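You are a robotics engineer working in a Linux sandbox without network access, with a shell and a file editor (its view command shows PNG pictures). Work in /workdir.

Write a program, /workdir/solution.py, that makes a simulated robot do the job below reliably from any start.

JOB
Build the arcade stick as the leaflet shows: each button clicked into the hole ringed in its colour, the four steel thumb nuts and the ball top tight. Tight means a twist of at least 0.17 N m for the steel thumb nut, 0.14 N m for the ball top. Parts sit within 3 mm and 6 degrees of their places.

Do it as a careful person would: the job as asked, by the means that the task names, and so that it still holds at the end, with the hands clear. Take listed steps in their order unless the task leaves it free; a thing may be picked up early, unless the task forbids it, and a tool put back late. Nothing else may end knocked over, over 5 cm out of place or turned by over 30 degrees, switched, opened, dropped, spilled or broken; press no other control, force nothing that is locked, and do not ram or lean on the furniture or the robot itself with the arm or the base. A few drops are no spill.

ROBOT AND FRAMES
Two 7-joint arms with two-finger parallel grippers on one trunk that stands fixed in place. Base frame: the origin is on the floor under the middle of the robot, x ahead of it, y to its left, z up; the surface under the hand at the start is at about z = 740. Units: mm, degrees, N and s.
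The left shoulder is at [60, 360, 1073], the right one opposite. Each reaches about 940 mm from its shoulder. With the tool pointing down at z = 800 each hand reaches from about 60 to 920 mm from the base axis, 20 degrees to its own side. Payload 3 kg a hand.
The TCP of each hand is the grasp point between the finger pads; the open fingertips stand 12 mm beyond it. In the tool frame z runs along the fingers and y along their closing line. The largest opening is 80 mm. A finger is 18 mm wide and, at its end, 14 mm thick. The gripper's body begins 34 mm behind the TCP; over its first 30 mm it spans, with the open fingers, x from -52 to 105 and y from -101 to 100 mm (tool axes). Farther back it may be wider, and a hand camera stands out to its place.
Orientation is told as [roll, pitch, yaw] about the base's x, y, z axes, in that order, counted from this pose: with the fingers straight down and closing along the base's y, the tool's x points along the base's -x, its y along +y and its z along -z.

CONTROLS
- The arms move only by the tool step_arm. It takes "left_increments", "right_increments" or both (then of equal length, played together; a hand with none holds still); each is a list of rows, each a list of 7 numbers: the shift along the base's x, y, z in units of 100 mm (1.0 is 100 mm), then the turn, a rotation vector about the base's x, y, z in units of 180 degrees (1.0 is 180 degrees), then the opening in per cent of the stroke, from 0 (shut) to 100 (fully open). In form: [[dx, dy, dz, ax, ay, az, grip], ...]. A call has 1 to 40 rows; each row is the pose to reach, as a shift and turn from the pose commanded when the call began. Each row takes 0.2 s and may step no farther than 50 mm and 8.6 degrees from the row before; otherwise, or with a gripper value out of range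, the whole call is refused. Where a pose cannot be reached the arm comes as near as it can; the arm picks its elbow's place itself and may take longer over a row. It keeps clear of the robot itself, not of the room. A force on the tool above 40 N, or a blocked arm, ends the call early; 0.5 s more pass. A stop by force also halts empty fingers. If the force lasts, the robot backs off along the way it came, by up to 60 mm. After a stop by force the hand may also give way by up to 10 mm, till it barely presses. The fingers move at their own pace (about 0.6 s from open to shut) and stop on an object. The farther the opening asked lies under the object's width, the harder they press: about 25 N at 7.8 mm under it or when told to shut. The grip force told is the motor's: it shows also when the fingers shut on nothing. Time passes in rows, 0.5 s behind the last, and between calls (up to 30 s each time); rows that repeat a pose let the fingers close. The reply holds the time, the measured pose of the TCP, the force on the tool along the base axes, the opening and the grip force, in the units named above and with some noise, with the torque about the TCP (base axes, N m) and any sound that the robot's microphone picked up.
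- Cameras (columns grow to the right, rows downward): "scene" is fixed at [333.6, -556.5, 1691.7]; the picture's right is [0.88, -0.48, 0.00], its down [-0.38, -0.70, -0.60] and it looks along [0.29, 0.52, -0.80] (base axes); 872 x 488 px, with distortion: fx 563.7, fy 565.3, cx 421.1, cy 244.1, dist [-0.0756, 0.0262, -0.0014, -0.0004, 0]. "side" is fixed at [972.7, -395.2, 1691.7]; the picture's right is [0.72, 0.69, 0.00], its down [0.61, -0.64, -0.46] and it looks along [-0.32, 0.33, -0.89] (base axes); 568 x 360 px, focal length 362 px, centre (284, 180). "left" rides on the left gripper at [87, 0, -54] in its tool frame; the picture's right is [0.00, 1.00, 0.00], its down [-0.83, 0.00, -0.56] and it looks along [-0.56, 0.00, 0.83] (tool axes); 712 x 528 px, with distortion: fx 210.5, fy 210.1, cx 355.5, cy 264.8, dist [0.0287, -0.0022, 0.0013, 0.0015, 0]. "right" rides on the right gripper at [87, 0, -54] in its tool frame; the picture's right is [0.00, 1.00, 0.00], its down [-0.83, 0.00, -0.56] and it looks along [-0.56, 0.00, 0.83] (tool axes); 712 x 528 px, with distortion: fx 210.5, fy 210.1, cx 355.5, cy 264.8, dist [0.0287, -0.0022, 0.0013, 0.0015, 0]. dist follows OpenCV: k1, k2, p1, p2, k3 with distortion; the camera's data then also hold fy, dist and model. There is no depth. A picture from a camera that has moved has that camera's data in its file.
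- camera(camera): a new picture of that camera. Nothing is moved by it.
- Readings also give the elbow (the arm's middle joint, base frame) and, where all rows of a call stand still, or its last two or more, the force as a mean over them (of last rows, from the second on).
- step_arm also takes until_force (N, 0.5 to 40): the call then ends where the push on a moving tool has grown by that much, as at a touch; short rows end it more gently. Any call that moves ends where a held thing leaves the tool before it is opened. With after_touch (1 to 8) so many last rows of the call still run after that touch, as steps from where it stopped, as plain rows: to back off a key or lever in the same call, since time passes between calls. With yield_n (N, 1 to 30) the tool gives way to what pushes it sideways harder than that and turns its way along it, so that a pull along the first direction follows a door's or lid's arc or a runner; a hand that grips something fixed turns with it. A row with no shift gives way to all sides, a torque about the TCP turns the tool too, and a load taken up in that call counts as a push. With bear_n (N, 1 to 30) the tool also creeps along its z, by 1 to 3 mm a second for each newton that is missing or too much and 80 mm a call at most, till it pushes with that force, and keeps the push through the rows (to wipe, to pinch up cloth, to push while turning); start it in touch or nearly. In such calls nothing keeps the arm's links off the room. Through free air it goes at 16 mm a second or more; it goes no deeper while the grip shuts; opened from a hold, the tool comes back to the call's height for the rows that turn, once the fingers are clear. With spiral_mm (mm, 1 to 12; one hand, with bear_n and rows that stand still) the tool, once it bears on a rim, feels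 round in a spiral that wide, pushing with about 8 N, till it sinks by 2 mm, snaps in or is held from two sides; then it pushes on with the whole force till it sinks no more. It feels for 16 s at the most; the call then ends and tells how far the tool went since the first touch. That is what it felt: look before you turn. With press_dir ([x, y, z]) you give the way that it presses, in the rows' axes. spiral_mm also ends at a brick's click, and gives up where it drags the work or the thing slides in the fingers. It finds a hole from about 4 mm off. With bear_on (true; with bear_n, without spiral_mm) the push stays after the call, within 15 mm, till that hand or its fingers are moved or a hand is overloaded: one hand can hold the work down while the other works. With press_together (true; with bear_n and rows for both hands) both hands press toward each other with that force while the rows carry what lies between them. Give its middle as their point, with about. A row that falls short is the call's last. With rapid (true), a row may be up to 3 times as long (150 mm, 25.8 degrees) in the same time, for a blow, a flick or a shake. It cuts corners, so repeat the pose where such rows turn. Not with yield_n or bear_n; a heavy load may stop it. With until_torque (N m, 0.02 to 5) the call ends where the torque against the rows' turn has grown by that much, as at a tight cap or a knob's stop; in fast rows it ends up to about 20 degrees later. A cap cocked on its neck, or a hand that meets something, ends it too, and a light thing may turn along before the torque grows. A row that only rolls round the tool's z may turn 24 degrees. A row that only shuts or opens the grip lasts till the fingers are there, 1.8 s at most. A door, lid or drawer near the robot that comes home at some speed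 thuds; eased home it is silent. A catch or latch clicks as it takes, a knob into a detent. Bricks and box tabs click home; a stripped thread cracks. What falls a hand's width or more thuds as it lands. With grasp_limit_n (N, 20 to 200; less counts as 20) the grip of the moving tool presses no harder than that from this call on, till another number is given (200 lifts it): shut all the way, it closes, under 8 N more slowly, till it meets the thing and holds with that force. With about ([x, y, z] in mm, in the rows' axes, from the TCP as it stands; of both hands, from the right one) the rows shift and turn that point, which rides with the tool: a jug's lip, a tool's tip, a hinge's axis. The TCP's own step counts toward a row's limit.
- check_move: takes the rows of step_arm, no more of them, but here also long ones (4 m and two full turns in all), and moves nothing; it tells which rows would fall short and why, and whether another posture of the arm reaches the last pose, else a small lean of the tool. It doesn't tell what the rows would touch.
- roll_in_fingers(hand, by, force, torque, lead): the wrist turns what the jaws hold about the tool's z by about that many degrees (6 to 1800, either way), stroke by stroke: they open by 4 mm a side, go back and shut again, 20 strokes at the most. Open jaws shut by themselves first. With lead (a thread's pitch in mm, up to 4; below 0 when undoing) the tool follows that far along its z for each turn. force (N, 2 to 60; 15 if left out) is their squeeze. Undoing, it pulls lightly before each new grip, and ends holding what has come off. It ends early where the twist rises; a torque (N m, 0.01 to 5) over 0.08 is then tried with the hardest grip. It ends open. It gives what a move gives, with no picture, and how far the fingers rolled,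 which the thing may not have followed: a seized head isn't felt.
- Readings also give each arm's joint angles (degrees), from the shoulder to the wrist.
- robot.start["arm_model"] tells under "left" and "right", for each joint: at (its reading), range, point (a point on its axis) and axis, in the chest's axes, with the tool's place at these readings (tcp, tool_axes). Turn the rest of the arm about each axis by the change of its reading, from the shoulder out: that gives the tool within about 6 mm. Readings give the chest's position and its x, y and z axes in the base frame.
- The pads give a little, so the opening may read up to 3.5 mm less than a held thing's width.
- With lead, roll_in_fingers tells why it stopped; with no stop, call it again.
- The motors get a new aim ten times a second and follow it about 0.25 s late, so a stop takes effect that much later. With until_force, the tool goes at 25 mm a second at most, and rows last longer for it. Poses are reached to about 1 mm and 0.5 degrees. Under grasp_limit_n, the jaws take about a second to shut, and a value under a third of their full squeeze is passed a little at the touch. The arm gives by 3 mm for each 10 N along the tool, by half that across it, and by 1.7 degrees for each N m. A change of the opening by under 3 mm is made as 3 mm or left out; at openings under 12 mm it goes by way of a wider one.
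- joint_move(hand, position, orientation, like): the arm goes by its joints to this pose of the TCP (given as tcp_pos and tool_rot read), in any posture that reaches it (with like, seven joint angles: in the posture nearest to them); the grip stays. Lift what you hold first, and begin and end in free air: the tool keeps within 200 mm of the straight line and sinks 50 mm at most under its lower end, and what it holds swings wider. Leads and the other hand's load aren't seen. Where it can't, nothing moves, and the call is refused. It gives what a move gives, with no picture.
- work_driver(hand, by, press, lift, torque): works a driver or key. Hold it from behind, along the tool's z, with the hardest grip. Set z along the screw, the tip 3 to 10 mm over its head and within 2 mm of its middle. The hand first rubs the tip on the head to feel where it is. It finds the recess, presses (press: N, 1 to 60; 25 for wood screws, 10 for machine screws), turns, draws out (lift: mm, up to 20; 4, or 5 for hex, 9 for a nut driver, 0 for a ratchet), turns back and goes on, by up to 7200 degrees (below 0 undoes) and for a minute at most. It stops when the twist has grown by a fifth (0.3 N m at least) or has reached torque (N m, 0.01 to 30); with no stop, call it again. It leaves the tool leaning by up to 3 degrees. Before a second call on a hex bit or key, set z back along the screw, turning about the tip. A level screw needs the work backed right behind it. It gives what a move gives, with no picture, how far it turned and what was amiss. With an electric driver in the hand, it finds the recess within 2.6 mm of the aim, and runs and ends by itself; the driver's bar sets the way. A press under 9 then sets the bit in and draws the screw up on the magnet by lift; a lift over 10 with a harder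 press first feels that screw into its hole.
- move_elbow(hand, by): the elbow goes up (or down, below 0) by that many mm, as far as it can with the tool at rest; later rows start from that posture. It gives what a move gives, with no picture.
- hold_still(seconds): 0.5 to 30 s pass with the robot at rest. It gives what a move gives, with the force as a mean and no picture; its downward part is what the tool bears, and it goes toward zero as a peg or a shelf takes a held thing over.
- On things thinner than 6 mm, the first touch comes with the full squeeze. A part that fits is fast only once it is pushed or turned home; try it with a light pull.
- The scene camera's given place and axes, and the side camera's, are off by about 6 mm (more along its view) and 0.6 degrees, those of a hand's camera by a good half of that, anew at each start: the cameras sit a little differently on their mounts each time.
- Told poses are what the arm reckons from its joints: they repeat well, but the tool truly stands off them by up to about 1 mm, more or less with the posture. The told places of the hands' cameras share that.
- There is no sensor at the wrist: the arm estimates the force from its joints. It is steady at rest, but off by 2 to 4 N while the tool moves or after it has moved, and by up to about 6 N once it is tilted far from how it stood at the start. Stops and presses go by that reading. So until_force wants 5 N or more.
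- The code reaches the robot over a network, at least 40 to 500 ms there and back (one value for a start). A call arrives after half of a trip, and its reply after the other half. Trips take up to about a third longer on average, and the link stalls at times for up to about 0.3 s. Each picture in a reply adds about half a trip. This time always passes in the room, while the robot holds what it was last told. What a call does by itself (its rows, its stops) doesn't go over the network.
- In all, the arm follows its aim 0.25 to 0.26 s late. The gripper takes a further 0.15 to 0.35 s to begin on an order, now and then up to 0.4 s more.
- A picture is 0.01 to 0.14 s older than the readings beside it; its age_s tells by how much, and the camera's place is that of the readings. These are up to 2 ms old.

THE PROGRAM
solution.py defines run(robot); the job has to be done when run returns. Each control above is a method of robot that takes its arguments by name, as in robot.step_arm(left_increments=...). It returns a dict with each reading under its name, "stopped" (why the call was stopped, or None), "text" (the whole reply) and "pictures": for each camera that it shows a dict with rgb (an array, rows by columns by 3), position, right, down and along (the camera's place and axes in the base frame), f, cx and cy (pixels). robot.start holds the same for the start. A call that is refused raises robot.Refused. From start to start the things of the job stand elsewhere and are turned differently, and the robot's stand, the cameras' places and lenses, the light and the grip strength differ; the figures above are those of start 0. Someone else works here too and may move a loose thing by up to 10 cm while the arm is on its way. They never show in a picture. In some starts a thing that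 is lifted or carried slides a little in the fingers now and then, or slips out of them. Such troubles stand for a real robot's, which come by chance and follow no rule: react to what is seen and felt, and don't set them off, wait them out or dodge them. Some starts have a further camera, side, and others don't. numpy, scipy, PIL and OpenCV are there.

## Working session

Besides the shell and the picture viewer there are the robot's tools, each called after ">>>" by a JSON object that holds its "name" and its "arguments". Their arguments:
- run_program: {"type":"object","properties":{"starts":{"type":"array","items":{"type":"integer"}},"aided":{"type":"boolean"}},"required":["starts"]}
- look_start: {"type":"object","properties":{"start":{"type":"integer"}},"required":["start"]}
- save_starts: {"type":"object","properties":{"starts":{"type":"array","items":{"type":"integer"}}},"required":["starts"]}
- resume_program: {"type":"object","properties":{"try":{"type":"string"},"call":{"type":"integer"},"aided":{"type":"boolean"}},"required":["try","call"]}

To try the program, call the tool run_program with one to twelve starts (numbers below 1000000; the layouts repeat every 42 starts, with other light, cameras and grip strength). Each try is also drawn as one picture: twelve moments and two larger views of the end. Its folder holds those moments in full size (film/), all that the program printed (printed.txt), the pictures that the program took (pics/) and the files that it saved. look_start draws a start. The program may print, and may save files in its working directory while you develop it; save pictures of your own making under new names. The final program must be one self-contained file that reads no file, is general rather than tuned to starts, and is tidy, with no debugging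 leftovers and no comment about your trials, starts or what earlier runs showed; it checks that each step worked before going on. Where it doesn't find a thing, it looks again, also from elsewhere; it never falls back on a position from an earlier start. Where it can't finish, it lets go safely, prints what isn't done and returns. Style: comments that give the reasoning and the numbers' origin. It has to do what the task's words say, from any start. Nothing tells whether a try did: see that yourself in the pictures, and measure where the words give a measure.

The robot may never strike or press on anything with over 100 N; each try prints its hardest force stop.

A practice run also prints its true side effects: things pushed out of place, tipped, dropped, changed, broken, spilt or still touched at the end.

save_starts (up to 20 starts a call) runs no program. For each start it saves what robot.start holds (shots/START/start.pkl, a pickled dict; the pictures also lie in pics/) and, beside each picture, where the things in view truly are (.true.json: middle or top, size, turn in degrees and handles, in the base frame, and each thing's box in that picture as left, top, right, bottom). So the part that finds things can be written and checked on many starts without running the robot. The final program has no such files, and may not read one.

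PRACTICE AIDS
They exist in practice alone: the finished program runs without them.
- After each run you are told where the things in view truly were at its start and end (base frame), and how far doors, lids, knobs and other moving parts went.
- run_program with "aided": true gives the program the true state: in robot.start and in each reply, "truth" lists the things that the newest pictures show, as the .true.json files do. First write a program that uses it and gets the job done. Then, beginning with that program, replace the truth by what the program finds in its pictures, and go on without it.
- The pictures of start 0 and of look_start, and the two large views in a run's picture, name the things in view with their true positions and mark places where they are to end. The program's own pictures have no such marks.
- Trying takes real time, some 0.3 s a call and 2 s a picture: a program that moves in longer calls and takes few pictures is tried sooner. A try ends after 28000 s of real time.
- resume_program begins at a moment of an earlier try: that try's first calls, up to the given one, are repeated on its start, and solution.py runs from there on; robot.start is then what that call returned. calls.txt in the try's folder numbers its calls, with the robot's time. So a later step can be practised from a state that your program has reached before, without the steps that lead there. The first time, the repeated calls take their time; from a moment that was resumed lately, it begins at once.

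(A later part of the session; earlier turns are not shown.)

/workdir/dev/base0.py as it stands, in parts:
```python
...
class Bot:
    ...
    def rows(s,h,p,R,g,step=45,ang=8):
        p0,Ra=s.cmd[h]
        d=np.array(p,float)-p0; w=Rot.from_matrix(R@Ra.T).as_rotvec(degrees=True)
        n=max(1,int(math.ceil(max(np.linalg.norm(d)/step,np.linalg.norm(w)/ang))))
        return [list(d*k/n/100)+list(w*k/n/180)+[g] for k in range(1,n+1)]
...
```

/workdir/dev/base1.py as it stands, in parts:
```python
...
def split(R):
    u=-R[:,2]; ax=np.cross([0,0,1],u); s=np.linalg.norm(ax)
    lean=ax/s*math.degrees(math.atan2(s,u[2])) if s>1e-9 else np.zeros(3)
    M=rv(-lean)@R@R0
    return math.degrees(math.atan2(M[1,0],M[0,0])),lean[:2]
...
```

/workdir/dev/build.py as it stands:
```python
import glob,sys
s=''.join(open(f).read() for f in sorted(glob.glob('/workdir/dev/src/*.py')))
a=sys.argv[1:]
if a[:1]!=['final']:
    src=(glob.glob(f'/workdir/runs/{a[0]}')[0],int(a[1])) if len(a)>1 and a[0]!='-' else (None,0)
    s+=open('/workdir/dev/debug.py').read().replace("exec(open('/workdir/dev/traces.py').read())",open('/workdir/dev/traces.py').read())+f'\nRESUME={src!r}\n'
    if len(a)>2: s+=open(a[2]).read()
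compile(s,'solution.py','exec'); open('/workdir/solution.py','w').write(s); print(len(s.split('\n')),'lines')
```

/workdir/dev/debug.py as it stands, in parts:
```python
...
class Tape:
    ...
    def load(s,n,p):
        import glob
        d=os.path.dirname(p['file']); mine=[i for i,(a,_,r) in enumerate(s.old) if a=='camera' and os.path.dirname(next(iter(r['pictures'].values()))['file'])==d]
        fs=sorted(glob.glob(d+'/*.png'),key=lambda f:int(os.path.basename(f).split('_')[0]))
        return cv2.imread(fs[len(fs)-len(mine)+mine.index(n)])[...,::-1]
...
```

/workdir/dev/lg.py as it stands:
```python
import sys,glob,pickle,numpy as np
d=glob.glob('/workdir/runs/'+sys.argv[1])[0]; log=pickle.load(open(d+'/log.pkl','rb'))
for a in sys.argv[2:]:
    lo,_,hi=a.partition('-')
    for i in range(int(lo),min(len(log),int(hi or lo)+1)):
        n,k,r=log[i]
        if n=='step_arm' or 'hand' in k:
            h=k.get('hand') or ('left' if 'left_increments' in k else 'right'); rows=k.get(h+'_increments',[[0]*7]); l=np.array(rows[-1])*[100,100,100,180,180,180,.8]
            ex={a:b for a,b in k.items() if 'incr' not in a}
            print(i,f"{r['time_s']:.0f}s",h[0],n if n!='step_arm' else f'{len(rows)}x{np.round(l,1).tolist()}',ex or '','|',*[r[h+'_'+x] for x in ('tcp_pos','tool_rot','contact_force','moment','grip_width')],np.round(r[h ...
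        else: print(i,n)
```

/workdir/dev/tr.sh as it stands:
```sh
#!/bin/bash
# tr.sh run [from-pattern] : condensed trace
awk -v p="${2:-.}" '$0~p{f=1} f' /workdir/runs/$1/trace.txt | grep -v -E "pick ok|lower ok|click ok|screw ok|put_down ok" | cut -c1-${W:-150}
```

>>> {"name": "run_program", "arguments": {"starts": [50,47,48,44,43,45,46,51]}}

```text
start 50: the program ran to its end; ended at 1608 s after 874 calls; force stops 2, the hardest at 40 N; side effects: none; picture: runs/049_start50/film.png
truly, at the start (base frame, mm): lever unit middle [758.0, 139.0, 780.0], turned -8.0 degrees; encoder board middle [733.0, 18.0, 761.0], turned -88.0 degrees; shaft sleeve middle [764.0, 83.0, 757.0], turned 86.0 degrees; dust washer middle [737.0, -93.0, 757.0], turned -88.0 degrees; control panel middle [705.0, 283.0, 768.0], turned 2.0 degrees; steel thumb nut middle [376.0, -361.0, 746.0], turned 95.0 degrees; steel thumb nut middle [464.0, -248.0, 746.0], turned 151.0 degrees; steel thumb nut middle [580.0, -167.0, 746.0], turned 109.0 degrees; steel thumb nut middle [634.0, -250.0, 746.0], turned 4.0 degrees; red arcade button middle [619.0, -439.0, 755.0], turned -21.0 degrees; yellow arcade button middle [702.0, -179.0, 755.0], turned -137.0 degrees; blue arcade button middle [783.0, -370.0, 755.0], turned -42.0 degrees; white arcade button middle [485.0, -330.0, 755.0], turned -93.0 degrees; blue arcade button middle [466.0, -194.0, 755.0], turned 14.0 degrees; white arcade button middle [567.0, -227.0, 755.0], turned 40.0 degrees; red arcade button middle [663.0, -378.0, 755.0], turned 172.0 degrees
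truly, at the end (base frame, mm): lever unit middle [584.0, 76.0, 786.0], turned -87.0 degrees; encoder board middle [587.0, -45.0, 760.0], turned -88.0 degrees; shaft sleeve middle [585.0, 76.0, 801.0], turned -6.0 degrees; dust washer middle [585.0, 76.0, 791.0], turned -146.0 degrees; control panel middle [590.0, 0.0, 788.0], turned -88.0 degrees; steel thumb nut middle [654.0, 114.0, 796.0], turned -122.0 degrees; steel thumb nut middle [520.0, 110.0, 796.0], turned -34.0 degrees; steel thumb nut middle [660.0, -110.0, 796.0], turned 76.0 degrees; steel thumb nut middle [526.0, -114.0, 796.0], turned 111.0 degrees; red arcade button middle [574.0, -58.0, 784.0], turned -4.0 degrees; yellow arcade button middle [611.0, -19.0, 784.0], turned -16.0 degrees; blue arcade button middle [560.0, 17.0, 784.0], turned -67.0 degrees; white arcade button middle [607.0, -95.0, 784.0], turned -32.0 degrees; blue arcade button middle [612.0, -57.0, 784.0], turned 46.0 degrees; white arcade button middle [573.0, -20.0, 784.0], turned 133.0 degrees; red arcade button middle [597.0, 18.0, 784.0], turned -172.0 degrees
thumb nut: the thumb nut does not find its stud
thumb nut: the thumb nut does not find its stud
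thumb nut: the thumb nut has slipped out of the fingers
The arcade stick is built.
calls 875 real 1353 cpu 53

start 47: the program ran to its end; ended at 2655 s after 1264 calls; force stops 0; side effects: none; picture: runs/049_start47/film.png
truly, at the start (base frame, mm): lever unit middle [748.0, 185.0, 780.0], turned -96.0 degrees; encoder board middle [796.0, 19.0, 761.0], turned -92.0 degrees; shaft sleeve middle [828.0, -156.0, 757.0], turned 8.0 degrees; dust washer middle [793.0, -92.0, 757.0], turned -92.0 degrees; control panel middle [683.0, 315.0, 768.0], turned 1.0 degrees; steel thumb nut middle [633.0, -365.0, 746.0], turned -121.0 degrees; steel thumb nut middle [438.0, -285.0, 746.0], turned -48.0 degrees; steel thumb nut middle [632.0, -190.0, 746.0], turned 92.0 degrees; steel thumb nut middle [632.0, -300.0, 746.0], turned -158.0 degrees; red arcade button middle [819.0, -434.0, 755.0], turned -109.0 degrees; yellow arcade button middle [422.0, -116.0, 755.0], turned -108.0 degrees; blue arcade button middle [608.0, -251.0, 755.0], turned 87.0 degrees; white arcade button middle [719.0, -293.0, 755.0], turned -152.0 degrees; blue arcade button middle [730.0, -206.0, 755.0], turned 61.0 degrees; white arcade button middle [506.0, -47.0, 755.0], turned -39.0 degrees; red arcade button middle [936.0, -346.0, 755.0], turned -20.0 degrees
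truly, at the end (base frame, mm): lever unit middle [640.0, 75.0, 786.0], turned -89.0 degrees; encoder board middle [637.0, -47.0, 760.0], turned -91.0 degrees; shaft sleeve middle [640.0, 74.0, 801.0], turned 86.0 degrees; dust washer middle [639.0, 74.0, 791.0], turned -136.0 degrees; control panel middle [643.0, -2.0, 788.0], turned -91.0 degrees; steel thumb nut middle [708.0, -115.0, 796.0], turned 22.0 degrees; steel thumb nut middle [574.0, -112.0, 796.0], turned 100.0 degrees; steel thumb nut middle [712.0, 109.0, 796.0], turned 73.0 degrees; steel thumb nut middle [578.0, 112.0, 796.0], turned -83.0 degrees; red arcade button middle [651.0, 16.0, 784.0], turned -96.0 degrees; yellow arcade button middle [662.0, -22.0, 784.0], turned -82.0 degrees; blue arcade button middle [613.0, 17.0, 784.0], turned 41.0 degrees; white arcade button middle [624.0, -22.0, 784.0], turned -48.0 degrees; blue arcade button middle [661.0, -60.0, 784.0], turned 75.0 degrees; white arcade button middle [655.0, -98.0, 784.0], turned 65.0 degrees; red arcade button middle [623.0, -60.0, 784.0], turned -6.0 degrees
board: the fingers read 6.3 mm on the board
board: the board can't be got into a good grip
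board: the board can't be got into a good grip
board: the board has slipped out of the fingers
board: the board has slipped out of the fingers
thumb nut: the thumb nut has slipped out of the fingers
The arcade stick is built.
calls 1265 real 1855 cpu 207

start 48: the program ran to its end; ended at 951 s after 478 calls; force stops 0; side effects: none; picture: runs/049_start48/film.png
truly, at the start (base frame, mm): lever unit middle [740.0, 126.0, 780.0], turned 37.0 degrees; encoder board middle [747.0, 10.0, 761.0], turned -90.0 degrees; shaft sleeve middle [449.0, 52.0, 757.0], turned -31.0 degrees; dust washer middle [747.0, -101.0, 757.0], turned -90.0 degrees; control panel middle [628.0, 299.0, 768.0], turned 4.0 degrees; steel thumb nut middle [687.0, -336.0, 746.0], turned 8.0 degrees; steel thumb nut middle [595.0, -251.0, 746.0], turned -174.0 degrees; steel thumb nut middle [670.0, -397.0, 746.0], turned -1.0 degrees; steel thumb nut middle [775.0, -160.0, 746.0], turned 22.0 degrees; red arcade button middle [618.0, -182.0, 755.0], turned 34.0 degrees; yellow arcade button middle [707.0, -184.0, 755.0], turned 171.0 degrees; blue arcade button middle [550.0, -430.0, 755.0], turned -152.0 degrees; white arcade button middle [725.0, -257.0, 755.0], turned -94.0 degrees; blue arcade button middle [378.0, -165.0, 755.0], turned 91.0 degrees; white arcade button middle [541.0, -195.0, 755.0], turned 106.0 degrees; red arcade button middle [427.0, -98.0, 755.0], turned 79.0 degrees
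truly, at the end (base frame, mm): lever unit middle [590.0, 77.0, 786.0], turned 0.0 degrees; encoder board middle [589.0, -44.0, 760.0], turned -90.0 degrees; shaft sleeve middle [449.0, 52.0, 757.0], turned -31.0 degrees; dust washer middle [747.0, -101.0, 757.0], turned -90.0 degrees; control panel middle [594.0, 1.0, 788.0], turned -90.0 degrees; steel thumb nut middle [527.0, 113.0, 796.0], turned -171.0 degrees; steel thumb nut middle [596.0, -252.0, 746.0], turned -174.0 degrees; steel thumb nut middle [633.0, -357.0, 746.0], turned 1.0 degrees; steel thumb nut middle [775.0, -160.0, 746.0], turned 22.0 degrees; red arcade button middle [618.0, -182.0, 755.0], turned 34.0 degrees; yellow arcade button middle [707.0, -184.0, 755.0], turned 171.0 degrees; blue arcade button middle [550.0, -430.0, 755.0], turned -152.0 degrees; white arcade button middle [725.0, -257.0, 755.0], turned -94.0 degrees; blue arcade button middle [378.0, -165.0, 755.0], turned 91.0 degrees; white arcade button middle [541.0, -195.0, 755.0], turned 106.0 degrees; red arcade button middle [427.0, -98.0, 755.0], turned 79.0 degrees
thumb nut: the fingers met something on their way down to the thumb nut
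thumb nut: the fingers met something on their way down to the thumb nut
thumb nut: the thumb nut has shifted in the fingers
Stopped: no loose thumb nut is to be seen.
Not done, still to be set in: 2 x red button, 2 x yellow button, 2 x blue button, 2 x white button, 2 x black button, 1 x ball top, 3 x thumb nut, 1 x sleeve, 1 x washer.
calls 479 real 679 cpu 108

start 44: the program ran to its end; ended at 1548 s after 760 calls; force stops 1, the hardest at 40 N; side effects: none; picture: runs/049_start44/film.png
truly, at the start (base frame, mm): lever unit middle [764.0, 248.0, 780.0], turned -69.0 degrees; encoder board middle [737.0, 100.0, 761.0], turned -94.0 degrees; shaft sleeve middle [764.0, -177.0, 757.0], turned 147.0 degrees; dust washer middle [729.0, -10.0, 757.0], turned -94.0 degrees; control panel middle [610.0, 404.0, 768.0], turned -2.0 degrees; steel thumb nut middle [348.0, -172.0, 746.0], turned -85.0 degrees; steel thumb nut middle [632.0, -110.0, 746.0], turned 4.0 degrees; steel thumb nut middle [649.0, -343.0, 746.0], turned -6.0 degrees; steel thumb nut middle [439.0, -314.0, 746.0], turned 177.0 degrees; red arcade button middle [401.0, -143.0, 755.0], turned -108.0 degrees; yellow arcade button middle [557.0, -124.0, 755.0], turned 64.0 degrees; blue arcade button middle [437.0, -223.0, 755.0], turned -78.0 degrees; white arcade button middle [776.0, -233.0, 755.0], turned 3.0 degrees; blue arcade button middle [390.0, 133.0, 755.0], turned -144.0 degrees; white arcade button middle [473.0, 10.0, 755.0], turned 163.0 degrees; red arcade button middle [684.0, -122.0, 755.0], turned -121.0 degrees
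truly, at the end (base frame, mm): lever unit middle [587.0, 176.0, 786.0], turned -89.0 degrees; encoder board middle [586.0, 55.0, 760.0], turned -89.0 degrees; shaft sleeve middle [587.0, 176.0, 801.0], turned -151.0 degrees; dust washer middle [587.0, 176.0, 791.0], turned -138.0 degrees; control panel middle [591.0, 99.0, 788.0], turned -90.0 degrees; steel thumb nut middle [524.0, 211.0, 796.0], turned 138.0 degrees; steel thumb nut middle [658.0, 212.0, 796.0], turned 131.0 degrees; steel thumb nut middle [659.0, -12.0, 796.0], turned 125.0 degrees; steel thumb nut middle [525.0, -13.0, 796.0], turned -45.0 degrees; red arcade button middle [599.0, 117.0, 784.0], turned -127.0 degrees; yellow arcade button middle [611.0, 79.0, 784.0], turned 94.0 degrees; blue arcade button middle [611.0, 41.0, 784.0], turned -47.0 degrees; white arcade button middle [573.0, 79.0, 784.0], turned 93.0 degrees; blue arcade button middle [561.0, 117.0, 784.0], turned 127.0 degrees; white arcade button middle [605.0, 3.0, 784.0], turned 89.0 degrees; red arcade button middle [573.0, 41.0, 784.0], turned -150.0 degrees
thumb nut: the thumb nut does not find its stud
The arcade stick is built.
calls 761 real 1301 cpu 41

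start 43: the program ran to its end; ended at 280 s after 159 calls; force stops 0; side effects: none; picture: runs/049_start43/film.png
truly, at the start (base frame, mm): lever unit middle [738.0, 211.0, 780.0], turned 7.0 degrees; encoder board middle [741.0, 94.0, 758.0], turned -10.0 degrees; shaft sleeve middle [661.0, -65.0, 757.0], turned -50.0 degrees; dust washer middle [763.0, -23.0, 757.0], turned -85.0 degrees; control panel middle [571.0, 371.0, 768.0], turned -6.0 degrees; steel thumb nut middle [382.0, -180.0, 746.0], turned -18.0 degrees; steel thumb nut middle [523.0, -238.0, 746.0], turned 149.0 degrees; steel thumb nut middle [624.0, -197.0, 746.0], turned -112.0 degrees; steel thumb nut middle [703.0, -224.0, 746.0], turned 82.0 degrees; red arcade button middle [756.0, -177.0, 755.0], turned -3.0 degrees; yellow arcade button middle [538.0, -87.0, 755.0], turned 76.0 degrees; blue arcade button middle [378.0, 52.0, 755.0], turned 12.0 degrees; white arcade button middle [900.0, -200.0, 755.0], turned 161.0 degrees; blue arcade button middle [435.0, -60.0, 755.0], turned -102.0 degrees; white arcade button middle [663.0, -142.0, 755.0], turned -46.0 degrees; red arcade button middle [732.0, -100.0, 755.0], turned -121.0 degrees
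truly, at the end (base frame, mm): lever unit middle [738.0, 211.0, 780.0], turned 7.0 degrees; encoder board middle [550.0, 161.0, 774.0], turned -23.0 degrees; shaft sleeve middle [661.0, -65.0, 757.0], turned -50.0 degrees; dust washer middle [763.0, -23.0, 757.0], turned -85.0 degrees; control panel middle [571.0, 371.0, 768.0], turned -6.0 degrees; steel thumb nut middle [382.0, -180.0, 746.0], turned -18.0 degrees; steel thumb nut middle [523.0, -238.0, 746.0], turned 149.0 degrees; steel thumb nut middle [624.0, -197.0, 746.0], turned -112.0 degrees; steel thumb nut middle [703.0, -224.0, 746.0], turned 82.0 degrees; red arcade button middle [756.0, -177.0, 755.0], turned -3.0 degrees; yellow arcade button middle [538.0, -87.0, 755.0], turned 76.0 degrees; blue arcade button middle [378.0, 52.0, 755.0], turned 12.0 degrees; white arcade button middle [900.0, -200.0, 755.0], turned 161.0 degrees; blue arcade button middle [435.0, -60.0, 755.0], turned -102.0 degrees; white arcade button middle [663.0, -142.0, 755.0], turned -46.0 degrees; red arcade button middle [732.0, -100.0, 755.0], turned -121.0 degrees
board: the board has slipped out of the fingers
Stopped: no loose board is to be seen.
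Not done, still to be set in: 1 x panel, 1 x board, 1 x lever, 2 x red button, 2 x yellow button, 2 x blue button, 2 x white button, 2 x black button, 1 x ball top, 4 x thumb nut, 1 x sleeve, 1 x washer.
calls 160 real 260 cpu 50

start 45: the program ran to its end; ended at 1733 s after 727 calls; force stops 1, the hardest at 40 N; side effects: none; picture: runs/049_start45/film.png
truly, at the start (base frame, mm): lever unit middle [755.0, 169.0, 780.0], turned 89.0 degrees; encoder board middle [757.0, 30.0, 759.0], turned 179.0 degrees; shaft sleeve middle [661.0, -117.0, 757.0], turned 158.0 degrees; dust washer middle [754.0, -52.0, 757.0], turned -88.0 degrees; control panel middle [619.0, 364.0, 768.0], turned 15.0 degrees; steel thumb nut middle [690.0, -159.0, 746.0], turned -69.0 degrees; steel thumb nut middle [859.0, -255.0, 746.0], turned 175.0 degrees; steel thumb nut middle [623.0, -272.0, 746.0], turned 111.0 degrees; steel thumb nut middle [363.0, -221.0, 746.0], turned -22.0 degrees; red arcade button middle [571.0, -224.0, 755.0], turned 87.0 degrees; yellow arcade button middle [732.0, -219.0, 755.0], turned 4.0 degrees; blue arcade button middle [547.0, -164.0, 755.0], turned 174.0 degrees; white arcade button middle [667.0, -219.0, 755.0], turned 41.0 degrees; blue arcade button middle [451.0, -105.0, 755.0], turned 7.0 degrees; white arcade button middle [804.0, -264.0, 755.0], turned 90.0 degrees; red arcade button middle [408.0, 7.0, 755.0], turned -46.0 degrees
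truly, at the end (base frame, mm): lever unit middle [587.0, 124.0, 786.0], turned 86.0 degrees; encoder board middle [578.0, 4.0, 760.0], turned -94.0 degrees; shaft sleeve middle [661.0, -117.0, 757.0], turned 158.0 degrees; dust washer middle [754.0, -52.0, 757.0], turned -88.0 degrees; control panel middle [586.0, 48.0, 788.0], turned -94.0 degrees; steel thumb nut middle [512.0, -59.0, 796.0], turned -5.0 degrees; steel thumb nut middle [646.0, -68.0, 796.0], turned -39.0 degrees; steel thumb nut middle [660.0, 156.0, 796.0], turned -56.0 degrees; steel thumb nut middle [526.0, 165.0, 796.0], turned 127.0 degrees; red arcade button middle [571.0, -224.0, 755.0], turned 87.0 degrees; yellow arcade button middle [732.0, -219.0, 755.0], turned 4.0 degrees; blue arcade button middle [557.0, 68.0, 784.0], turned -68.0 degrees; white arcade button middle [567.0, 29.0, 784.0], turned 139.0 degrees; blue arcade button middle [441.0, -124.0, 756.0], turned -21.0 degrees; white arcade button middle [804.0, -264.0, 755.0], turned 90.0 degrees; red arcade button middle [595.0, 65.0, 784.0], turned -79.0 degrees
thumb nut: the thumb nut has slipped out of the fingers
thumb nut: the thumb nut does not find its stud
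blue button: the blue button has slipped out of the fingers
Stopped: no loose blue button is to be seen.
Not done, still to be set in: 1 x red button, 1 x yellow button, 1 x blue button, 1 x white button, 2 x black button, 1 x ball top, 1 x sleeve, 1 x washer.
calls 728 real 1374 cpu 68

start 46: the program ran to its end; ended at 355 s after 184 calls; force stops 0; side effects: none; picture: runs/049_start46/film.png
truly, at the start (base frame, mm): lever unit middle [743.0, 206.0, 780.0], turned 146.0 degrees; encoder board middle [747.0, -74.0, 756.0], turned -159.0 degrees; shaft sleeve middle [513.0, -171.0, 757.0], turned 85.0 degrees; dust washer middle [745.0, -51.0, 760.0], turned -98.0 degrees; control panel middle [643.0, 378.0, 768.0], turned -8.0 degrees; steel thumb nut middle [434.0, -147.0, 746.0], turned 116.0 degrees; steel thumb nut middle [361.0, -122.0, 746.0], turned 143.0 degrees; steel thumb nut middle [625.0, -320.0, 746.0], turned 21.0 degrees; steel thumb nut middle [577.0, -302.0, 746.0], turned -159.0 degrees; red arcade button middle [673.0, -159.0, 755.0], turned 107.0 degrees; yellow arcade button middle [406.0, 27.0, 755.0], turned -38.0 degrees; blue arcade button middle [603.0, -148.0, 755.0], turned -77.0 degrees; white arcade button middle [788.0, -242.0, 755.0], turned 159.0 degrees; blue arcade button middle [473.0, -267.0, 755.0], turned -100.0 degrees; white arcade button middle [639.0, -64.0, 755.0], turned -89.0 degrees; red arcade button middle [774.0, -174.0, 755.0], turned -27.0 degrees
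truly, at the end (base frame, mm): lever unit middle [743.0, 206.0, 780.0], turned 146.0 degrees; encoder board middle [575.0, 24.0, 761.0], turned -125.0 degrees; shaft sleeve middle [513.0, -171.0, 757.0], turned 85.0 degrees; dust washer middle [744.0, -53.0, 758.0], turned -102.0 degrees; control panel middle [643.0, 378.0, 768.0], turned -8.0 degrees; steel thumb nut middle [434.0, -147.0, 746.0], turned 116.0 degrees; steel thumb nut middle [361.0, -122.0, 746.0], turned 143.0 degrees; steel thumb nut middle [625.0, -320.0, 746.0], turned 21.0 degrees; steel thumb nut middle [577.0, -302.0, 746.0], turned -159.0 degrees; red arcade button middle [673.0, -159.0, 755.0], turned 107.0 degrees; yellow arcade button middle [406.0, 27.0, 755.0], turned -38.0 degrees; blue arcade button middle [603.0, -148.0, 755.0], turned -77.0 degrees; white arcade button middle [788.0, -242.0, 755.0], turned 159.0 degrees; blue arcade button middle [473.0, -267.0, 755.0], turned -100.0 degrees; white arcade button middle [639.0, -64.0, 755.0], turned -89.0 degrees; red arcade button middle [774.0, -174.0, 755.0], turned -27.0 degrees
board: the board has slipped out of the fingers
Stopped: no loose board is to be seen.
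Not done, still to be set in: 1 x panel, 1 x board, 1 x lever, 2 x red button, 2 x yellow button, 2 x blue button, 2 x white button, 2 x black button, 1 x ball top, 4 x thumb nut, 1 x sleeve, 1 x washer.
calls 185 real 284 cpu 53

start 51: the program ran to its end; ended at 256 s after 111 calls; force stops 0; side effects: none; picture: runs/049_start51/film.png
truly, at the start (base frame, mm): lever unit middle [737.0, 208.0, 780.0], turned 86.0 degrees; encoder board middle [755.0, 96.0, 759.0], turned 52.0 degrees; shaft sleeve middle [641.0, 268.0, 757.0], turned 178.0 degrees; dust washer middle [737.0, -28.0, 757.0], turned -90.0 degrees; control panel middle [638.0, 390.0, 768.0], turned -6.0 degrees; steel thumb nut middle [412.0, -242.0, 746.0], turned -142.0 degrees; steel thumb nut middle [584.0, -328.0, 746.0], turned 172.0 degrees; steel thumb nut middle [712.0, -89.0, 746.0], turned -103.0 degrees; steel thumb nut middle [753.0, -167.0, 746.0], turned 3.0 degrees; red arcade button middle [650.0, -65.0, 755.0], turned 99.0 degrees; yellow arcade button middle [436.0, -72.0, 755.0], turned -89.0 degrees; blue arcade button middle [522.0, -264.0, 755.0], turned 101.0 degrees; white arcade button middle [702.0, -204.0, 755.0], turned -49.0 degrees; blue arcade button middle [611.0, -150.0, 755.0], turned -124.0 degrees; white arcade button middle [694.0, -274.0, 755.0], turned -94.0 degrees; red arcade button middle [791.0, -317.0, 755.0], turned -143.0 degrees
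truly, at the end (base frame, mm): lever unit middle [737.0, 208.0, 780.0], turned 86.0 degrees; encoder board middle [696.0, 22.0, 751.0], turned 86.0 degrees; shaft sleeve middle [641.0, 268.0, 757.0], turned 178.0 degrees; dust washer middle [737.0, -28.0, 757.0], turned -90.0 degrees; control panel middle [638.0, 390.0, 768.0], turned -6.0 degrees; steel thumb nut middle [412.0, -242.0, 746.0], turned -142.0 degrees; steel thumb nut middle [584.0, -328.0, 746.0], turned 172.0 degrees; steel thumb nut middle [712.0, -89.0, 746.0], turned -103.0 degrees; steel thumb nut middle [753.0, -167.0, 746.0], turned 3.0 degrees; red arcade button middle [650.0, -65.0, 755.0], turned 99.0 degrees; yellow arcade button middle [436.0, -72.0, 755.0], turned -89.0 degrees; blue arcade button middle [522.0, -264.0, 755.0], turned 101.0 degrees; white arcade button middle [702.0, -204.0, 755.0], turned -49.0 degrees; blue arcade button middle [611.0, -150.0, 755.0], turned -124.0 degrees; white arcade button middle [694.0, -274.0, 755.0], turned -94.0 degrees; red arcade button middle [791.0, -317.0, 755.0], turned -143.0 degrees
board: the board has slipped out of the fingers
board: the fingers read 0.0 mm on the board
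board: the fingers read 0.0 mm on the board
Stopped: there is no way to grasp the board.
Not done, still to be set in: 1 x panel, 1 x board, 1 x lever, 2 x red button, 2 x yellow button, 2 x blue button, 2 x white button, 2 x black button, 1 x ball top, 4 x thumb nut, 1 x sleeve, 1 x washer.
calls 112 real 271 cpu 75
```

```bash
cd /workdir/dev; for s in 43 46 51; do echo "=== $s"; W=170 ./tr.sh 049_start$s | grep -v -E "take_stock|search done" | head -32; done
```

```text
=== 43
44 64s survey case (595.2,100.4,740.5) y-89.9 t0.1 mounts [ 86.94  -0.34 -48.97][ 0.14 -0.   -0.01] [ 83.25  -0.28 -54.08][0.25 0.15 0.25]
44 64s best_grasp board mounting=True none
45 64s best_grasp board mounting=False left cost 5.7 w35.5 at (725.0,97.5,763.0) y-7.2 t4.1 to (358.4,215.0,756.7) y-67.2 t4.1
48 101s follow (741.7,96.0,752.8) y-10.4 t20.2 0.98 True
50 104s follow (741.7,96.1,752.9) y-10.5 t20.2 0.90 True
53 108s touch left -0.7 (725.3,98.4,762.7) y-7.5 t4.1 F[0.8 0.3 0.6]  
57 115s STOP step_arm stopped in row 15 (left hand): the held thing left the tool; the commanded pose is now the measured one
57 115s put_down TROUBLE the board has slipped out of the fingers
57 115s mount TROUBLE the board has slipped out of the fingers
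69 136s lift_elbow [-24.  -1.  68. 150.   1.  30. -46.]
88 161s recover done
107 197s lift_elbow [  54.   12.  -51.  140.   16.   34. -180.]
115 214s lift_elbow [ -1.   6.  50. 141.  -8.  36.  54.]
151 267s lift_elbow [ 42. -22. -36. 170. -26.  30. -60.]
157 272s mount TROUBLE no loose board is to be seen
=== 46
49 105s lift_elbow [ -4.  -0.  48. 151.   1.  30. -46.]
68 132s survey case (595.1,100.1,739.9) y-90.0 t0.1 mounts [ 88.23  -2.07 -55.7 ][-0.1   0.12 -0.25] [ 92.86   0.31 -56.07][0.19 0.01 0.45]
68 132s best_grasp board mounting=True none
70 146s best_grasp board mounting=False right cost 5.8 w46.6 at (723.4,-83.9,760.4) y61.4 t5.4 to (361.7,134.4,757.2) y121.4 t5.6
72 152s follow (747.2,-71.4,749.9) y-158.3 t21.7 0.96 True
74 155s follow (747.1,-71.4,749.8) y-158.3 t21.6 0.87 True
77 161s touch left -0.3 (723.0,-83.0,759.8) y61.4 t5.4 F[ 1.4 -0.1  2.6]  
82 170s STOP step_arm stopped in row 13 (right hand): the held thing left the tool; the commanded pose is now the measured one
82 170s put_down TROUBLE the board has slipped out of the fingers
82 170s mount TROUBLE the board has slipped out of the fingers
93 190s lift_elbow [   8.   14.   43.  136.  -16.   35. -106.]
112 219s recover done
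116 234s lift_elbow [-17.   9.  65. 141. -13.  36.  58.]
154 297s lift_elbow [  32.   20.  -42.  128.   22.   38. -114.]
175 337s lift_elbow [  65.  -15.  -41.  164.  -20.   29. -127.]
178 342s lift_elbow [  16.    7.  -15.  140.    3.   33. -171.]
182 346s mount TROUBLE no loose board is to be seen
=== 51
44 74s survey case (595.2,100.3,740.3) y-90.0 t0.1 mounts [ 85.34  -2.23 -50.71][-0.39  0.31  0.16] [ 83.55  -1.2  -55.22][ 0.08 -0.17  0.03]
44 74s best_grasp board mounting=True none
45 74s best_grasp board mounting=False left cost 3.4 w62.7 at (742.7,95.9,768.3) y-42.7 t2.2 to (353.6,66.6,759.2) y-72.8 t8.5
48 110s follow (753.8,95.8,753.7) y50.3 t20.0 0.89 True
50 112s follow (753.8,95.7,753.9) y50.1 t20.5 0.84 True
53 118s touch left -0.2 (742.8,95.2,768.3) y-42.9 t2.4 F[1.2 1.  4.9]  
57 124s STOP step_arm stopped in row 8 (left hand): the held thing left the tool; the commanded pose is now the measured one
57 124s put_down TROUBLE the board has slipped out of the fingers
57 124s mount TROUBLE the board has slipped out of the fingers
69 148s lift_elbow [-13.  -1.  58. 151.   1.  30. -46.]
88 174s recover done
88 174s best_grasp board mounting=True none
89 174s best_grasp board mounting=False left cost 4.3 w62.4 at (711.2,64.6,778.5) y176.5 t1.8 to (350.3,67.8,764.6) y-63.3 t13.1
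91 189s follow (702.2,55.8,758.3) y-93.5 t28.4 0.58 True
93 192s follow (702.6,55.7,757.9) y-93.5 t32.6 0.46 True
96 198s touch left 0.5 (712.5,63.7,779.0) y176.4 t1.7 F[1.7 0.1 3.3]  
97 200s pick TROUBLE the fingers read 0.0 mm on the board
97 200s mount TROUBLE the fingers read 0.0 mm on the board
98 202s recover done
98 202s best_grasp board mounting=True none
99 202s best_grasp board mounting=False left cost 4.6 w62.4 at (703.3,63.9,773.0) y-7.2 t0.2 to (374.0,55.3,761.4) y-97.2 t15.8
102 218s follow (703.2,55.7,757.8) y-92.9 t32.6 0.57 True
104 221s follow (703.2,55.7,757.8) y-93.0 t32.6 0.59 True
106 226s touch left -0.2 (704.4,64.0,772.7) y-7.1 t0.2 F[0.7 0.1 3.3]  
107 229s pick TROUBLE the fingers read 0.0 mm on the board
107 229s mount TROUBLE the fingers read 0.0 mm on the board
108 230s recover done
108 230s best_grasp board mounting=True none
108 230s best_grasp board mounting=False none
108 230s best_grasp board mounting=False none
108 230s mount TROUBLE there is no way to grasp the board
```

```bash
cd /workdir/dev; grep -h -B3 "has slipped" ../runs/049_start*/trace.txt | grep -E "STOP|mount TR" | cut -c1-170; W=170 ./tr.sh 049_start47 | grep -v -E "take_stock|search done|follow" | head -120 | cut -c1-140 | grep -E "best_grasp|TROUBLE|fit_held|STOP" | head -60
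```

```text
57 115s STOP step_arm stopped in row 15 (left hand): the held thing left the tool; the commanded pose is now the measured one
57 115s mount TROUBLE the board has slipped out of the fingers
374 974s STOP step_arm stopped in row 4 (right hand): the held thing left the tool; the commanded pose is now the measured one
374 974s mount TROUBLE the thumb nut has slipped out of the fingers
626 1525s STOP step_arm stopped in row 4 (right hand): the held thing left the tool; the commanded pose is now the measured one
626 1525s mount TROUBLE the blue button has slipped out of the fingers
82 170s STOP step_arm stopped in row 13 (right hand): the held thing left the tool; the commanded pose is now the measured one
82 170s mount TROUBLE the board has slipped out of the fingers
365 736s STOP step_arm stopped in row 4 (right hand): the held thing left the tool; the commanded pose is now the measured one
365 736s mount TROUBLE the board has slipped out of the fingers
423 845s STOP step_arm stopped in row 4 (right hand): the held thing left the tool; the commanded pose is now the measured one
423 845s mount TROUBLE the board has slipped out of the fingers
638 1314s STOP step_arm stopped in row 13 (left hand): the held thing left the tool; the commanded pose is now the measured one
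638 1314s mount TROUBLE the thumb nut has slipped out of the fingers
356 735s STOP step_arm stopped in row 6 (right hand): the held thing left the tool; the commanded pose is now the measured one
356 735s mount TROUBLE the thumb nut has slipped out of the fingers
57 124s STOP step_arm stopped in row 8 (left hand): the held thing left the tool; the commanded pose is now the measured one
57 124s mount TROUBLE the board has slipped out of the fingers
44 75s best_grasp board mounting=True none
45 75s best_grasp board mounting=False left cost 3.9 w43.4 at (781.4,19.5,771.0) y-0.1 t13.3 to (408.3,73.2,756.3) y-60.2 t12.7
62 136s best_grasp board mounting=True left cost 1.8 w34.9 at (415.6,60.8,752.6) y-151.5 t0.0 to (640.5,-44.5,766.5) y-89.9 t0.1
71 154s pick TROUBLE the fingers read 6.3 mm on the board
71 154s mount TROUBLE the fingers read 6.3 mm on the board
75 163s best_grasp board mounting=True right cost 2.6 w34.9 at (415.1,60.8,752.3) y28.7 t0.2 to (640.5,-44.5,766.5) y90.1 t0.1
77 170s best_grasp board mounting=True none
78 170s best_grasp board mounting=False right cost 3.0 w32.3 at (400.7,39.0,756.3) y-151.6 t0.6 to (415.1,82.4,756.7) y88.4 t3.0
96 212s best_grasp board mounting=True none
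97 212s best_grasp board mounting=False right cost 2.1 w34.1 at (416.3,75.6,755.3) y101.9 t2.4 to (415.6,75.2,755.3) y101.9 t2.4
113 245s best_grasp board mounting=True none
114 245s best_grasp board mounting=False right cost 2.0 w32.3 at (415.5,72.6,755.5) y88.9 t0.5 to (415.4,73.0,755.5) y88.9 t0.5
130 278s best_grasp board mounting=True none
131 278s best_grasp board mounting=False right cost 1.9 w32.2 at (416.1,71.3,755.6) y88.3 t0.4 to (415.4,72.2,755.6) y88.3 t0.4
147 311s best_grasp board mounting=True none
148 311s best_grasp board mounting=False right cost 2.1 w32.3 at (416.1,71.4,755.8) y87.9 t2.6 to (415.4,72.2,755.8) y87.9 t2.6
164 343s best_grasp board mounting=True none
165 343s best_grasp board mounting=False right cost 2.1 w32.3 at (416.0,73.5,755.0) y88.0 t1.3 to (415.3,74.2,755.0) y88.0 t1.3
181 376s best_grasp board mounting=True none
182 376s best_grasp board mounting=False right cost 1.9 w32.2 at (416.2,73.4,755.4) y88.1 t0.3 to (415.4,73.5,755.4) y88.1 t0.3
198 410s mount TROUBLE the board can't be got into a good grip
199 412s best_grasp board mounting=True none
200 412s best_grasp board mounting=False right cost 2.1 w33.5 at (415.8,75.4,755.4) y95.5 t0.7 to (415.5,76.1,755.4) y95.5 t0.7
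216 445s best_grasp board mounting=True none
217 445s best_grasp board mounting=False right cost 1.9 w32.3 at (415.8,73.8,755.3) y88.6 t0.6 to (415.4,73.6,755.3) y88.6 t0.6
233 478s best_grasp board mounting=True none
234 478s best_grasp board mounting=False right cost 2.0 w33.2 at (415.6,76.1,755.1) y94.0 t0.1 to (415.4,76.7,755.1) y94.0 t0.1
249 510s best_grasp board mounting=True none
250 510s best_grasp board mounting=False right cost 2.0 w32.3 at (416.3,74.4,755.3) y88.3 t0.8 to (415.5,74.7,755.3) y88.3 t0.8
266 544s best_grasp board mounting=True none
267 544s best_grasp board mounting=False right cost 1.9 w32.3 at (416.4,73.2,755.4) y88.6 t0.8 to (415.4,74.2,755.4) y88.6 t0.8
283 578s best_grasp board mounting=True none
284 578s best_grasp board mounting=False right cost 1.9 w34.1 at (415.4,76.0,754.9) y101.1 t0.4 to (415.3,76.7,754.9) y101.1 t0.4
300 611s best_grasp board mounting=True none
301 611s best_grasp board mounting=False right cost 2.1 w32.3 at (416.7,77.0,755.4) y89.0 t0.7 to (415.5,78.0,755.4) y89.0 t0.7
317 644s best_grasp board mounting=True none
318 644s best_grasp board mounting=False right cost 2.1 w32.3 at (415.2,73.2,755.8) y89.4 t0.8 to (415.2,73.3,755.8) y89.4 t0.8
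334 677s mount TROUBLE the board can't be got into a good grip
335 679s best_grasp board mounting=True none
336 679s best_grasp board mounting=False right cost 2.1 w32.3 at (416.4,77.1,755.4) y89.0 t0.7 to (415.5,78.0,755.4) y89.0 t0.7
352 712s best_grasp board mounting=True none
353 712s best_grasp board mounting=False right cost 2.1 w32.2 at (416.1,77.3,755.1) y88.4 t2.0 to (415.4,77.8,755.1) y88.4 t2.0
365 736s STOP step_arm stopped in row 4 (right hand): the held thing left the tool; the commanded pose is now the measured one
365 736s put_down TROUBLE the board has slipped out of the fingers
365 736s mount TROUBLE the board has slipped out of the fingers
395 783s best_grasp board mounting=True none
397 795s best_grasp board mounting=False right cost 2.1 w32.3 at (416.3,83.2,755.2) y88.0 t0.6 to (415.6,75.8,755.3) y88.0 t1.9
411 824s best_grasp board mounting=True none
412 824s best_grasp board mounting=False right cost 2.2 w32.4 at (416.5,75.6,755.5) y86.6 t0.4 to (415.7,76.3,755.5) y86.6 t0.4
423 845s STOP step_arm stopped in row 4 (right hand): the held thing left the tool; the commanded pose is now the measured one
423 845s put_down TROUBLE the board has slipped out of the fingers
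423 845s mount TROUBLE the board has slipped out of the fingers
452 895s best_grasp board mounting=True none
453 895s best_grasp board mounting=False left cost 2.0 w43.7 at (427.3,58.1,755.3) y-8.6 t0.7 to (414.7,47.4,755.3) y-98.6 t1.7
469 934s best_grasp board mounting=True left cost 1.8 w34.9 at (415.0,60.9,752.6) y-3.7 t0.0 to (640.5,-44.5,766.5) y-89.9 t0.1
479 951s fit_held [-0.33 -0.   12.79] [-0.46 -0.13  0.06] 0.93 w35.0 f25.4
494 976s best_grasp lever mounting=True left cost 0.8 w8.8 at (748.1,185.0,801.6) y-66.3 t0.0 to (640.9,76.2,807.8) y-59.9 t0.0
504 994s fit_held [-0.05  0.23 62.19] [  0.09   0.15 -60.08] 0.44 w8.7 f25.2
```

```bash
cd /workdir/dev; for a in "43 54-57" "46 78-82" "51 54-57" "45 371-374 623-626" "47 362-365 420-423 635-638" "50 353-356"; do set -- $a; s=$1; shift; echo "== $s"; python3 lg.py 049_start$s $@ | awk '{print}' | sed -E 's/\[[-0-9., ]*\] \[[-0-9., ]*\] ([0-9.]+) \[[-0-9, ]*\]/w\1/' | cut -c1-170; done
```

```text
== 43
54 110s l 4x[0.0, 0.0, 0.0, 0.0, -0.0, -0.0, 0.0]  | [725.4, 98.3, 762.8] [4.0, -0.3, -7.5] w34.3 
55 camera
56 111s l 4x[0.0, 0.0, 25.0, 0.0, -0.0, -0.0, 0.0]  | [725.5, 98.5, 788.2] [4.0, -0.3, -7.5] w34.3 
57 115s l 22x[-366.9, 117.2, 13.3, 0.0, 0.0, -60.0, 0.0]  | [457.0, 180.5, 825.1] [3.9, -0.2, -49.7] w0.0 hand): the held thing left the tool; the comma
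== 46
78 163s r 4x[0.0, 0.0, 0.0, -0.0, 0.0, -0.0, 0.0]  | [723.3, -83.1, 760.8] [2.1, -4.8, 61.3] w46.2 
79 camera
80 165s r 7x[1.7, -17.9, 1.0, -0.0, 0.0, -0.0, 0.0]  | [724.9, -100.5, 760.6] [2.2, -4.9, 61.2] w46.2 
81 167s r 4x[0.0, 0.0, 25.0, -0.0, 0.0, -0.0, 0.0]  | [724.7, -100.8, 786.2] [2.2, -4.9, 61.3] w46.2 
82 170s r 25x[-363.3, 235.5, 16.2, -9.1, -6.8, 59.8, 0.0]  | [524.7, 24.1, 829.3] [-3.3, -1.9, 93.2] w4.5  hand): the held thing left the tool; the comm
== 51
54 120s l 4x[0.0, 0.0, 0.0, -0.0, -0.0, 0.0, 0.0]  | [742.6, 95.5, 768.3] [-2.3, 0.2, -42.9] w62.3 
55 camera
56 122s l 4x[0.0, 0.0, 25.0, 0.0, -0.0, 0.0, 0.0]  | [742.2, 95.3, 794.0] [-2.3, 0.2, -42.9] w62.3 
57 124s l 22x[-389.3, -29.1, 10.7, -2.5, -9.8, -29.9, 0.0]  | [606.8, 88.3, 822.9] [-1.0, -2.4, -50.3] w0.0 and): the held thing left the tool; the comman
== 45
371 969s r 11x[-0.0, -0.0, -21.5, -0.0, -0.0, -0.0, 32.0] {'until_force': 6.0} | [363.5, 140.8, 753.2] [-0.4, 0.4, 105.1] w31.4 
372 971s r 4x[0.0, 0.0, 0.0, 0.0, -0.0, -0.0, 0.0]  | [363.4, 140.8, 753.2] [-0.4, 0.4, 105.1] w21.1 
373 camera
374 974s r 4x[0.0, 0.0, 25.0, 0.0, -0.0, -0.0, 0.0]  | [363.0, 140.7, 778.3] [-0.5, 0.4, 105.1] w0.0 hand): the held thing left the tool; the comma
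623 1520s r 7x[-0.0, -0.0, -14.0, -0.0, -0.0, 0.0, 30.0] {'until_force': 6.0} | [451.5, -103.2, 776.7] [0.2, 0.1, 179.8] w30.3 hand): the force on the tool changed by as 
624 1522s r 4x[0.0, 0.0, 0.0, -0.0, -0.0, 0.0, 0.0]  | [451.5, -103.2, 777.0] [0.2, 0.1, 179.8] w23.3 
625 camera
626 1525s r 4x[0.0, 0.0, 25.0, -0.0, -0.0, 0.0, 0.0]  | [450.9, -103.7, 801.3] [0.2, 0.1, 179.8] w0.0 hand): the held thing left the tool; the comma
== 47
362 732s r 4x[0.0, 0.0, 0.0, -0.0, 0.0, 0.0, 0.0]  | [415.6, 78.2, 755.0] [0.3, 2.0, 88.8] w32.9 
363 camera
364 734s r 4x[0.0, 0.0, 25.0, -0.0, 0.0, -0.0, 0.0]  | [415.7, 78.1, 780.0] [0.3, 2.0, 88.8] w32.9 
365 736s r 4x[-0.2, -0.3, 20.0, 0.0, -0.0, 0.0, 0.0]  | [415.6, 77.8, 799.7] [0.3, 2.0, 88.7] w0.0 hand): the held thing left the tool; the comma
420 842s r 10x[0.0, -0.1, -18.3, 0.0, 0.0, 0.0, 42.0] {'until_force': 6.0} | [414.6, 75.3, 755.8] [0.1, 0.4, 86.6] w41.8 
421 844s r 4x[0.0, 0.0, 0.0, 0.0, 0.0, 0.0, 0.0]  | [414.6, 75.2, 755.6] [0.1, 0.4, 86.6] w32.9 
422 camera
423 845s r 4x[0.0, 0.0, 25.0, -0.0, -0.0, 0.0, 0.0]  | [414.6, 75.2, 779.1] [0.1, 0.3, 86.6] w23.0 hand): the held thing left the tool; the comma
635 1309s l 4x[0.0, 0.0, 0.0, 0.0, -0.0, 0.0, 0.0]  | [414.4, 58.7, 753.4] [0.1, 0.5, -89.7] w21.7 
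636 camera
637 1311s l 4x[0.0, 0.0, 25.0, 0.0, 0.0, 0.0, 0.0]  | [413.7, 58.9, 778.1] [0.1, 0.5, -89.7] w21.7 
638 1314s l 26x[305.5, 137.8, 56.7, 0.2, 0.7, 174.3, 0.0]  | [564.3, 126.4, 826.3] [-0.6, 0.8, -3.9] w0.0 hand): the held thing left the tool; the comma
== 50
353 732s r 4x[0.0, 0.0, 0.0, 0.0, 0.0, 0.0, 0.0]  | [362.0, 81.1, 753.4] [0.1, -0.2, 105.0] w21.6 
354 camera
355 734s r 4x[0.0, 0.0, 25.0, 0.0, 0.0, 0.0, 0.0]  | [361.4, 80.8, 778.6] [0.1, -0.2, 105.0] w21.6 
356 735s r 20x[231.4, -241.7, 56.3, 0.1, -0.1, 112.9, 0.0]  | [439.4, -0.5, 797.6] [0.1, -0.3, 143.5] w0.0 hand): the held thing left the tool; the comma
```

```bash
cd /workdir/dev; cat > x10.py <<'EOF'

def _run(robot):
    robot=robot.r; t0=robot.start['time_s']
    run,c={111:('049_start43',57),167:('049_start46',82),122:('049_start51',57)}[min((111,167,122),key=lambda t:abs(t-t0))]
    log=pickle.load(open(f'/workdir/runs/{run}/log.pkl','rb')); (key,rows),=log[c][1].items(); h=key.split('_')[0]; rows=np.array(rows)
    prev=np.zeros(7)
    def show(r):
        t=robot.camera(camera=h).get('truth',[]); t=t['things'] if isinstance(t,dict) else t
        print(round(r['time_s']-t0,1),r[h+'_tcp_pos'],r[h+'_grip_width'],r[h+'_contact_force'],(r['stopped'] or '')[20:60],[(x['centre'],x['yaw'],x.get('size')) for x in t if 'board' in x['name']])
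    show(robot.start)
    for k in range(0,18,3):
        b=rows[k:k+3].copy(); R0=Rotation.from_rotvec(prev[3:6]*180,degrees=True)
        for row in b:
            row[:3]-=prev[:3]; row[3:6]=(Rotation.from_rotvec(row[3:6]*180,degrees=True)*R0.inv()).as_rotvec(degrees=True)/180
        prev=rows[k+2]; r=robot.step_arm(**{key:b.tolist()}); show(r)
        if r['stopped']: break
EOF
python3 build.py - 0 x10.py
```

```text
1880 lines
```

>>> {"name": "resume_program", "arguments": {"try": "runs/049_start43", "call": 56, "aided": true}}

```text
start 43: the program ran to its end; ended at 119 s after 13 calls; force stops 0; side effects: as encoder is still touched; picture: runs/050_start43/film.png
truly, at the start (base frame, mm): lever unit middle [738.0, 211.0, 780.0], turned 7.0 degrees; encoder board middle [741.0, 94.0, 758.0], turned -10.0 degrees; shaft sleeve middle [661.0, -65.0, 757.0], turned -50.0 degrees; dust washer middle [763.0, -23.0, 757.0], turned -85.0 degrees; control panel middle [571.0, 371.0, 768.0], turned -6.0 degrees; steel thumb nut middle [382.0, -180.0, 746.0], turned -18.0 degrees; steel thumb nut middle [523.0, -238.0, 746.0], turned 149.0 degrees; steel thumb nut middle [624.0, -197.0, 746.0], turned -112.0 degrees; steel thumb nut middle [703.0, -224.0, 746.0], turned 82.0 degrees; red arcade button middle [756.0, -177.0, 755.0], turned -3.0 degrees; yellow arcade button middle [538.0, -87.0, 755.0], turned 76.0 degrees; blue arcade button middle [378.0, 52.0, 755.0], turned 12.0 degrees; white arcade button middle [900.0, -200.0, 755.0], turned 161.0 degrees; blue arcade button middle [435.0, -60.0, 755.0], turned -102.0 degrees; white arcade button middle [663.0, -142.0, 755.0], turned -46.0 degrees; red arcade button middle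 [732.0, -100.0, 755.0], turned -121.0 degrees
truly, at the end (base frame, mm): lever unit middle [738.0, 211.0, 780.0], turned 7.0 degrees; encoder board middle [411.0, 184.0, 797.0], turned -60.0 degrees; shaft sleeve middle [661.0, -65.0, 757.0], turned -50.0 degrees; dust washer middle [763.0, -23.0, 757.0], turned -85.0 degrees; control panel middle [571.0, 371.0, 768.0], turned -6.0 degrees; steel thumb nut middle [382.0, -180.0, 746.0], turned -18.0 degrees; steel thumb nut middle [523.0, -238.0, 746.0], turned 149.0 degrees; steel thumb nut middle [624.0, -197.0, 746.0], turned -112.0 degrees; steel thumb nut middle [703.0, -224.0, 746.0], turned 82.0 degrees; red arcade button middle [756.0, -177.0, 755.0], turned -3.0 degrees; yellow arcade button middle [538.0, -87.0, 755.0], turned 76.0 degrees; blue arcade button middle [378.0, 52.0, 755.0], turned 12.0 degrees; white arcade button middle [900.0, -200.0, 755.0], turned 161.0 degrees; blue arcade button middle [435.0, -60.0, 755.0], turned -102.0 degrees; white arcade button middle [663.0, -142.0, 755.0], turned -46.0 degrees; red arcade button middle [732.0, -100.0, 755.0], turned -121.0 degrees
0.0 [725.6, 98.5, 788.5] 34.3 [-0.2, -0.1, -0.5]  [([742.0, 95.0, 783.0], -9.0, [80.0, 36.0, 12.0])]
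1.2 [692.4, 97.8, 813.2] 34.3 [-0.8, -1.1, -1.0]  [([709.0, 94.0, 808.0], -9.0, [80.0, 36.0, 12.0])]
2.5 [625.1, 121.2, 812.9] 34.3 [-0.5, 2.0, -1.0]  [([641.0, 114.0, 808.0], -20.0, [80.0, 36.0, 12.0])]
3.7 [558.5, 144.4, 813.2] 34.3 [0.0, 1.0, -0.3]  [([573.0, 134.0, 808.0], -33.0, [80.0, 36.0, 12.0])]
5.0 [514.3, 160.4, 824.8] 34.1 [1.4, 0.0, 1.1]  [([527.0, 148.0, 820.0], -40.0, [80.0, 36.0, 12.0])]
6.3 [447.8, 183.8, 825.1] 34.1 [1.0, -0.7, 0.2]  [([457.0, 170.0, 821.0], -52.0, [80.0, 36.0, 12.0])]
7.5 [403.0, 199.3, 801.4] 34.1 [0.9, -0.6, -0.9]  [([411.0, 184.0, 797.0], -60.0, [80.0, 36.0, 12.0])]
calls 1 real 11 cpu 1
```

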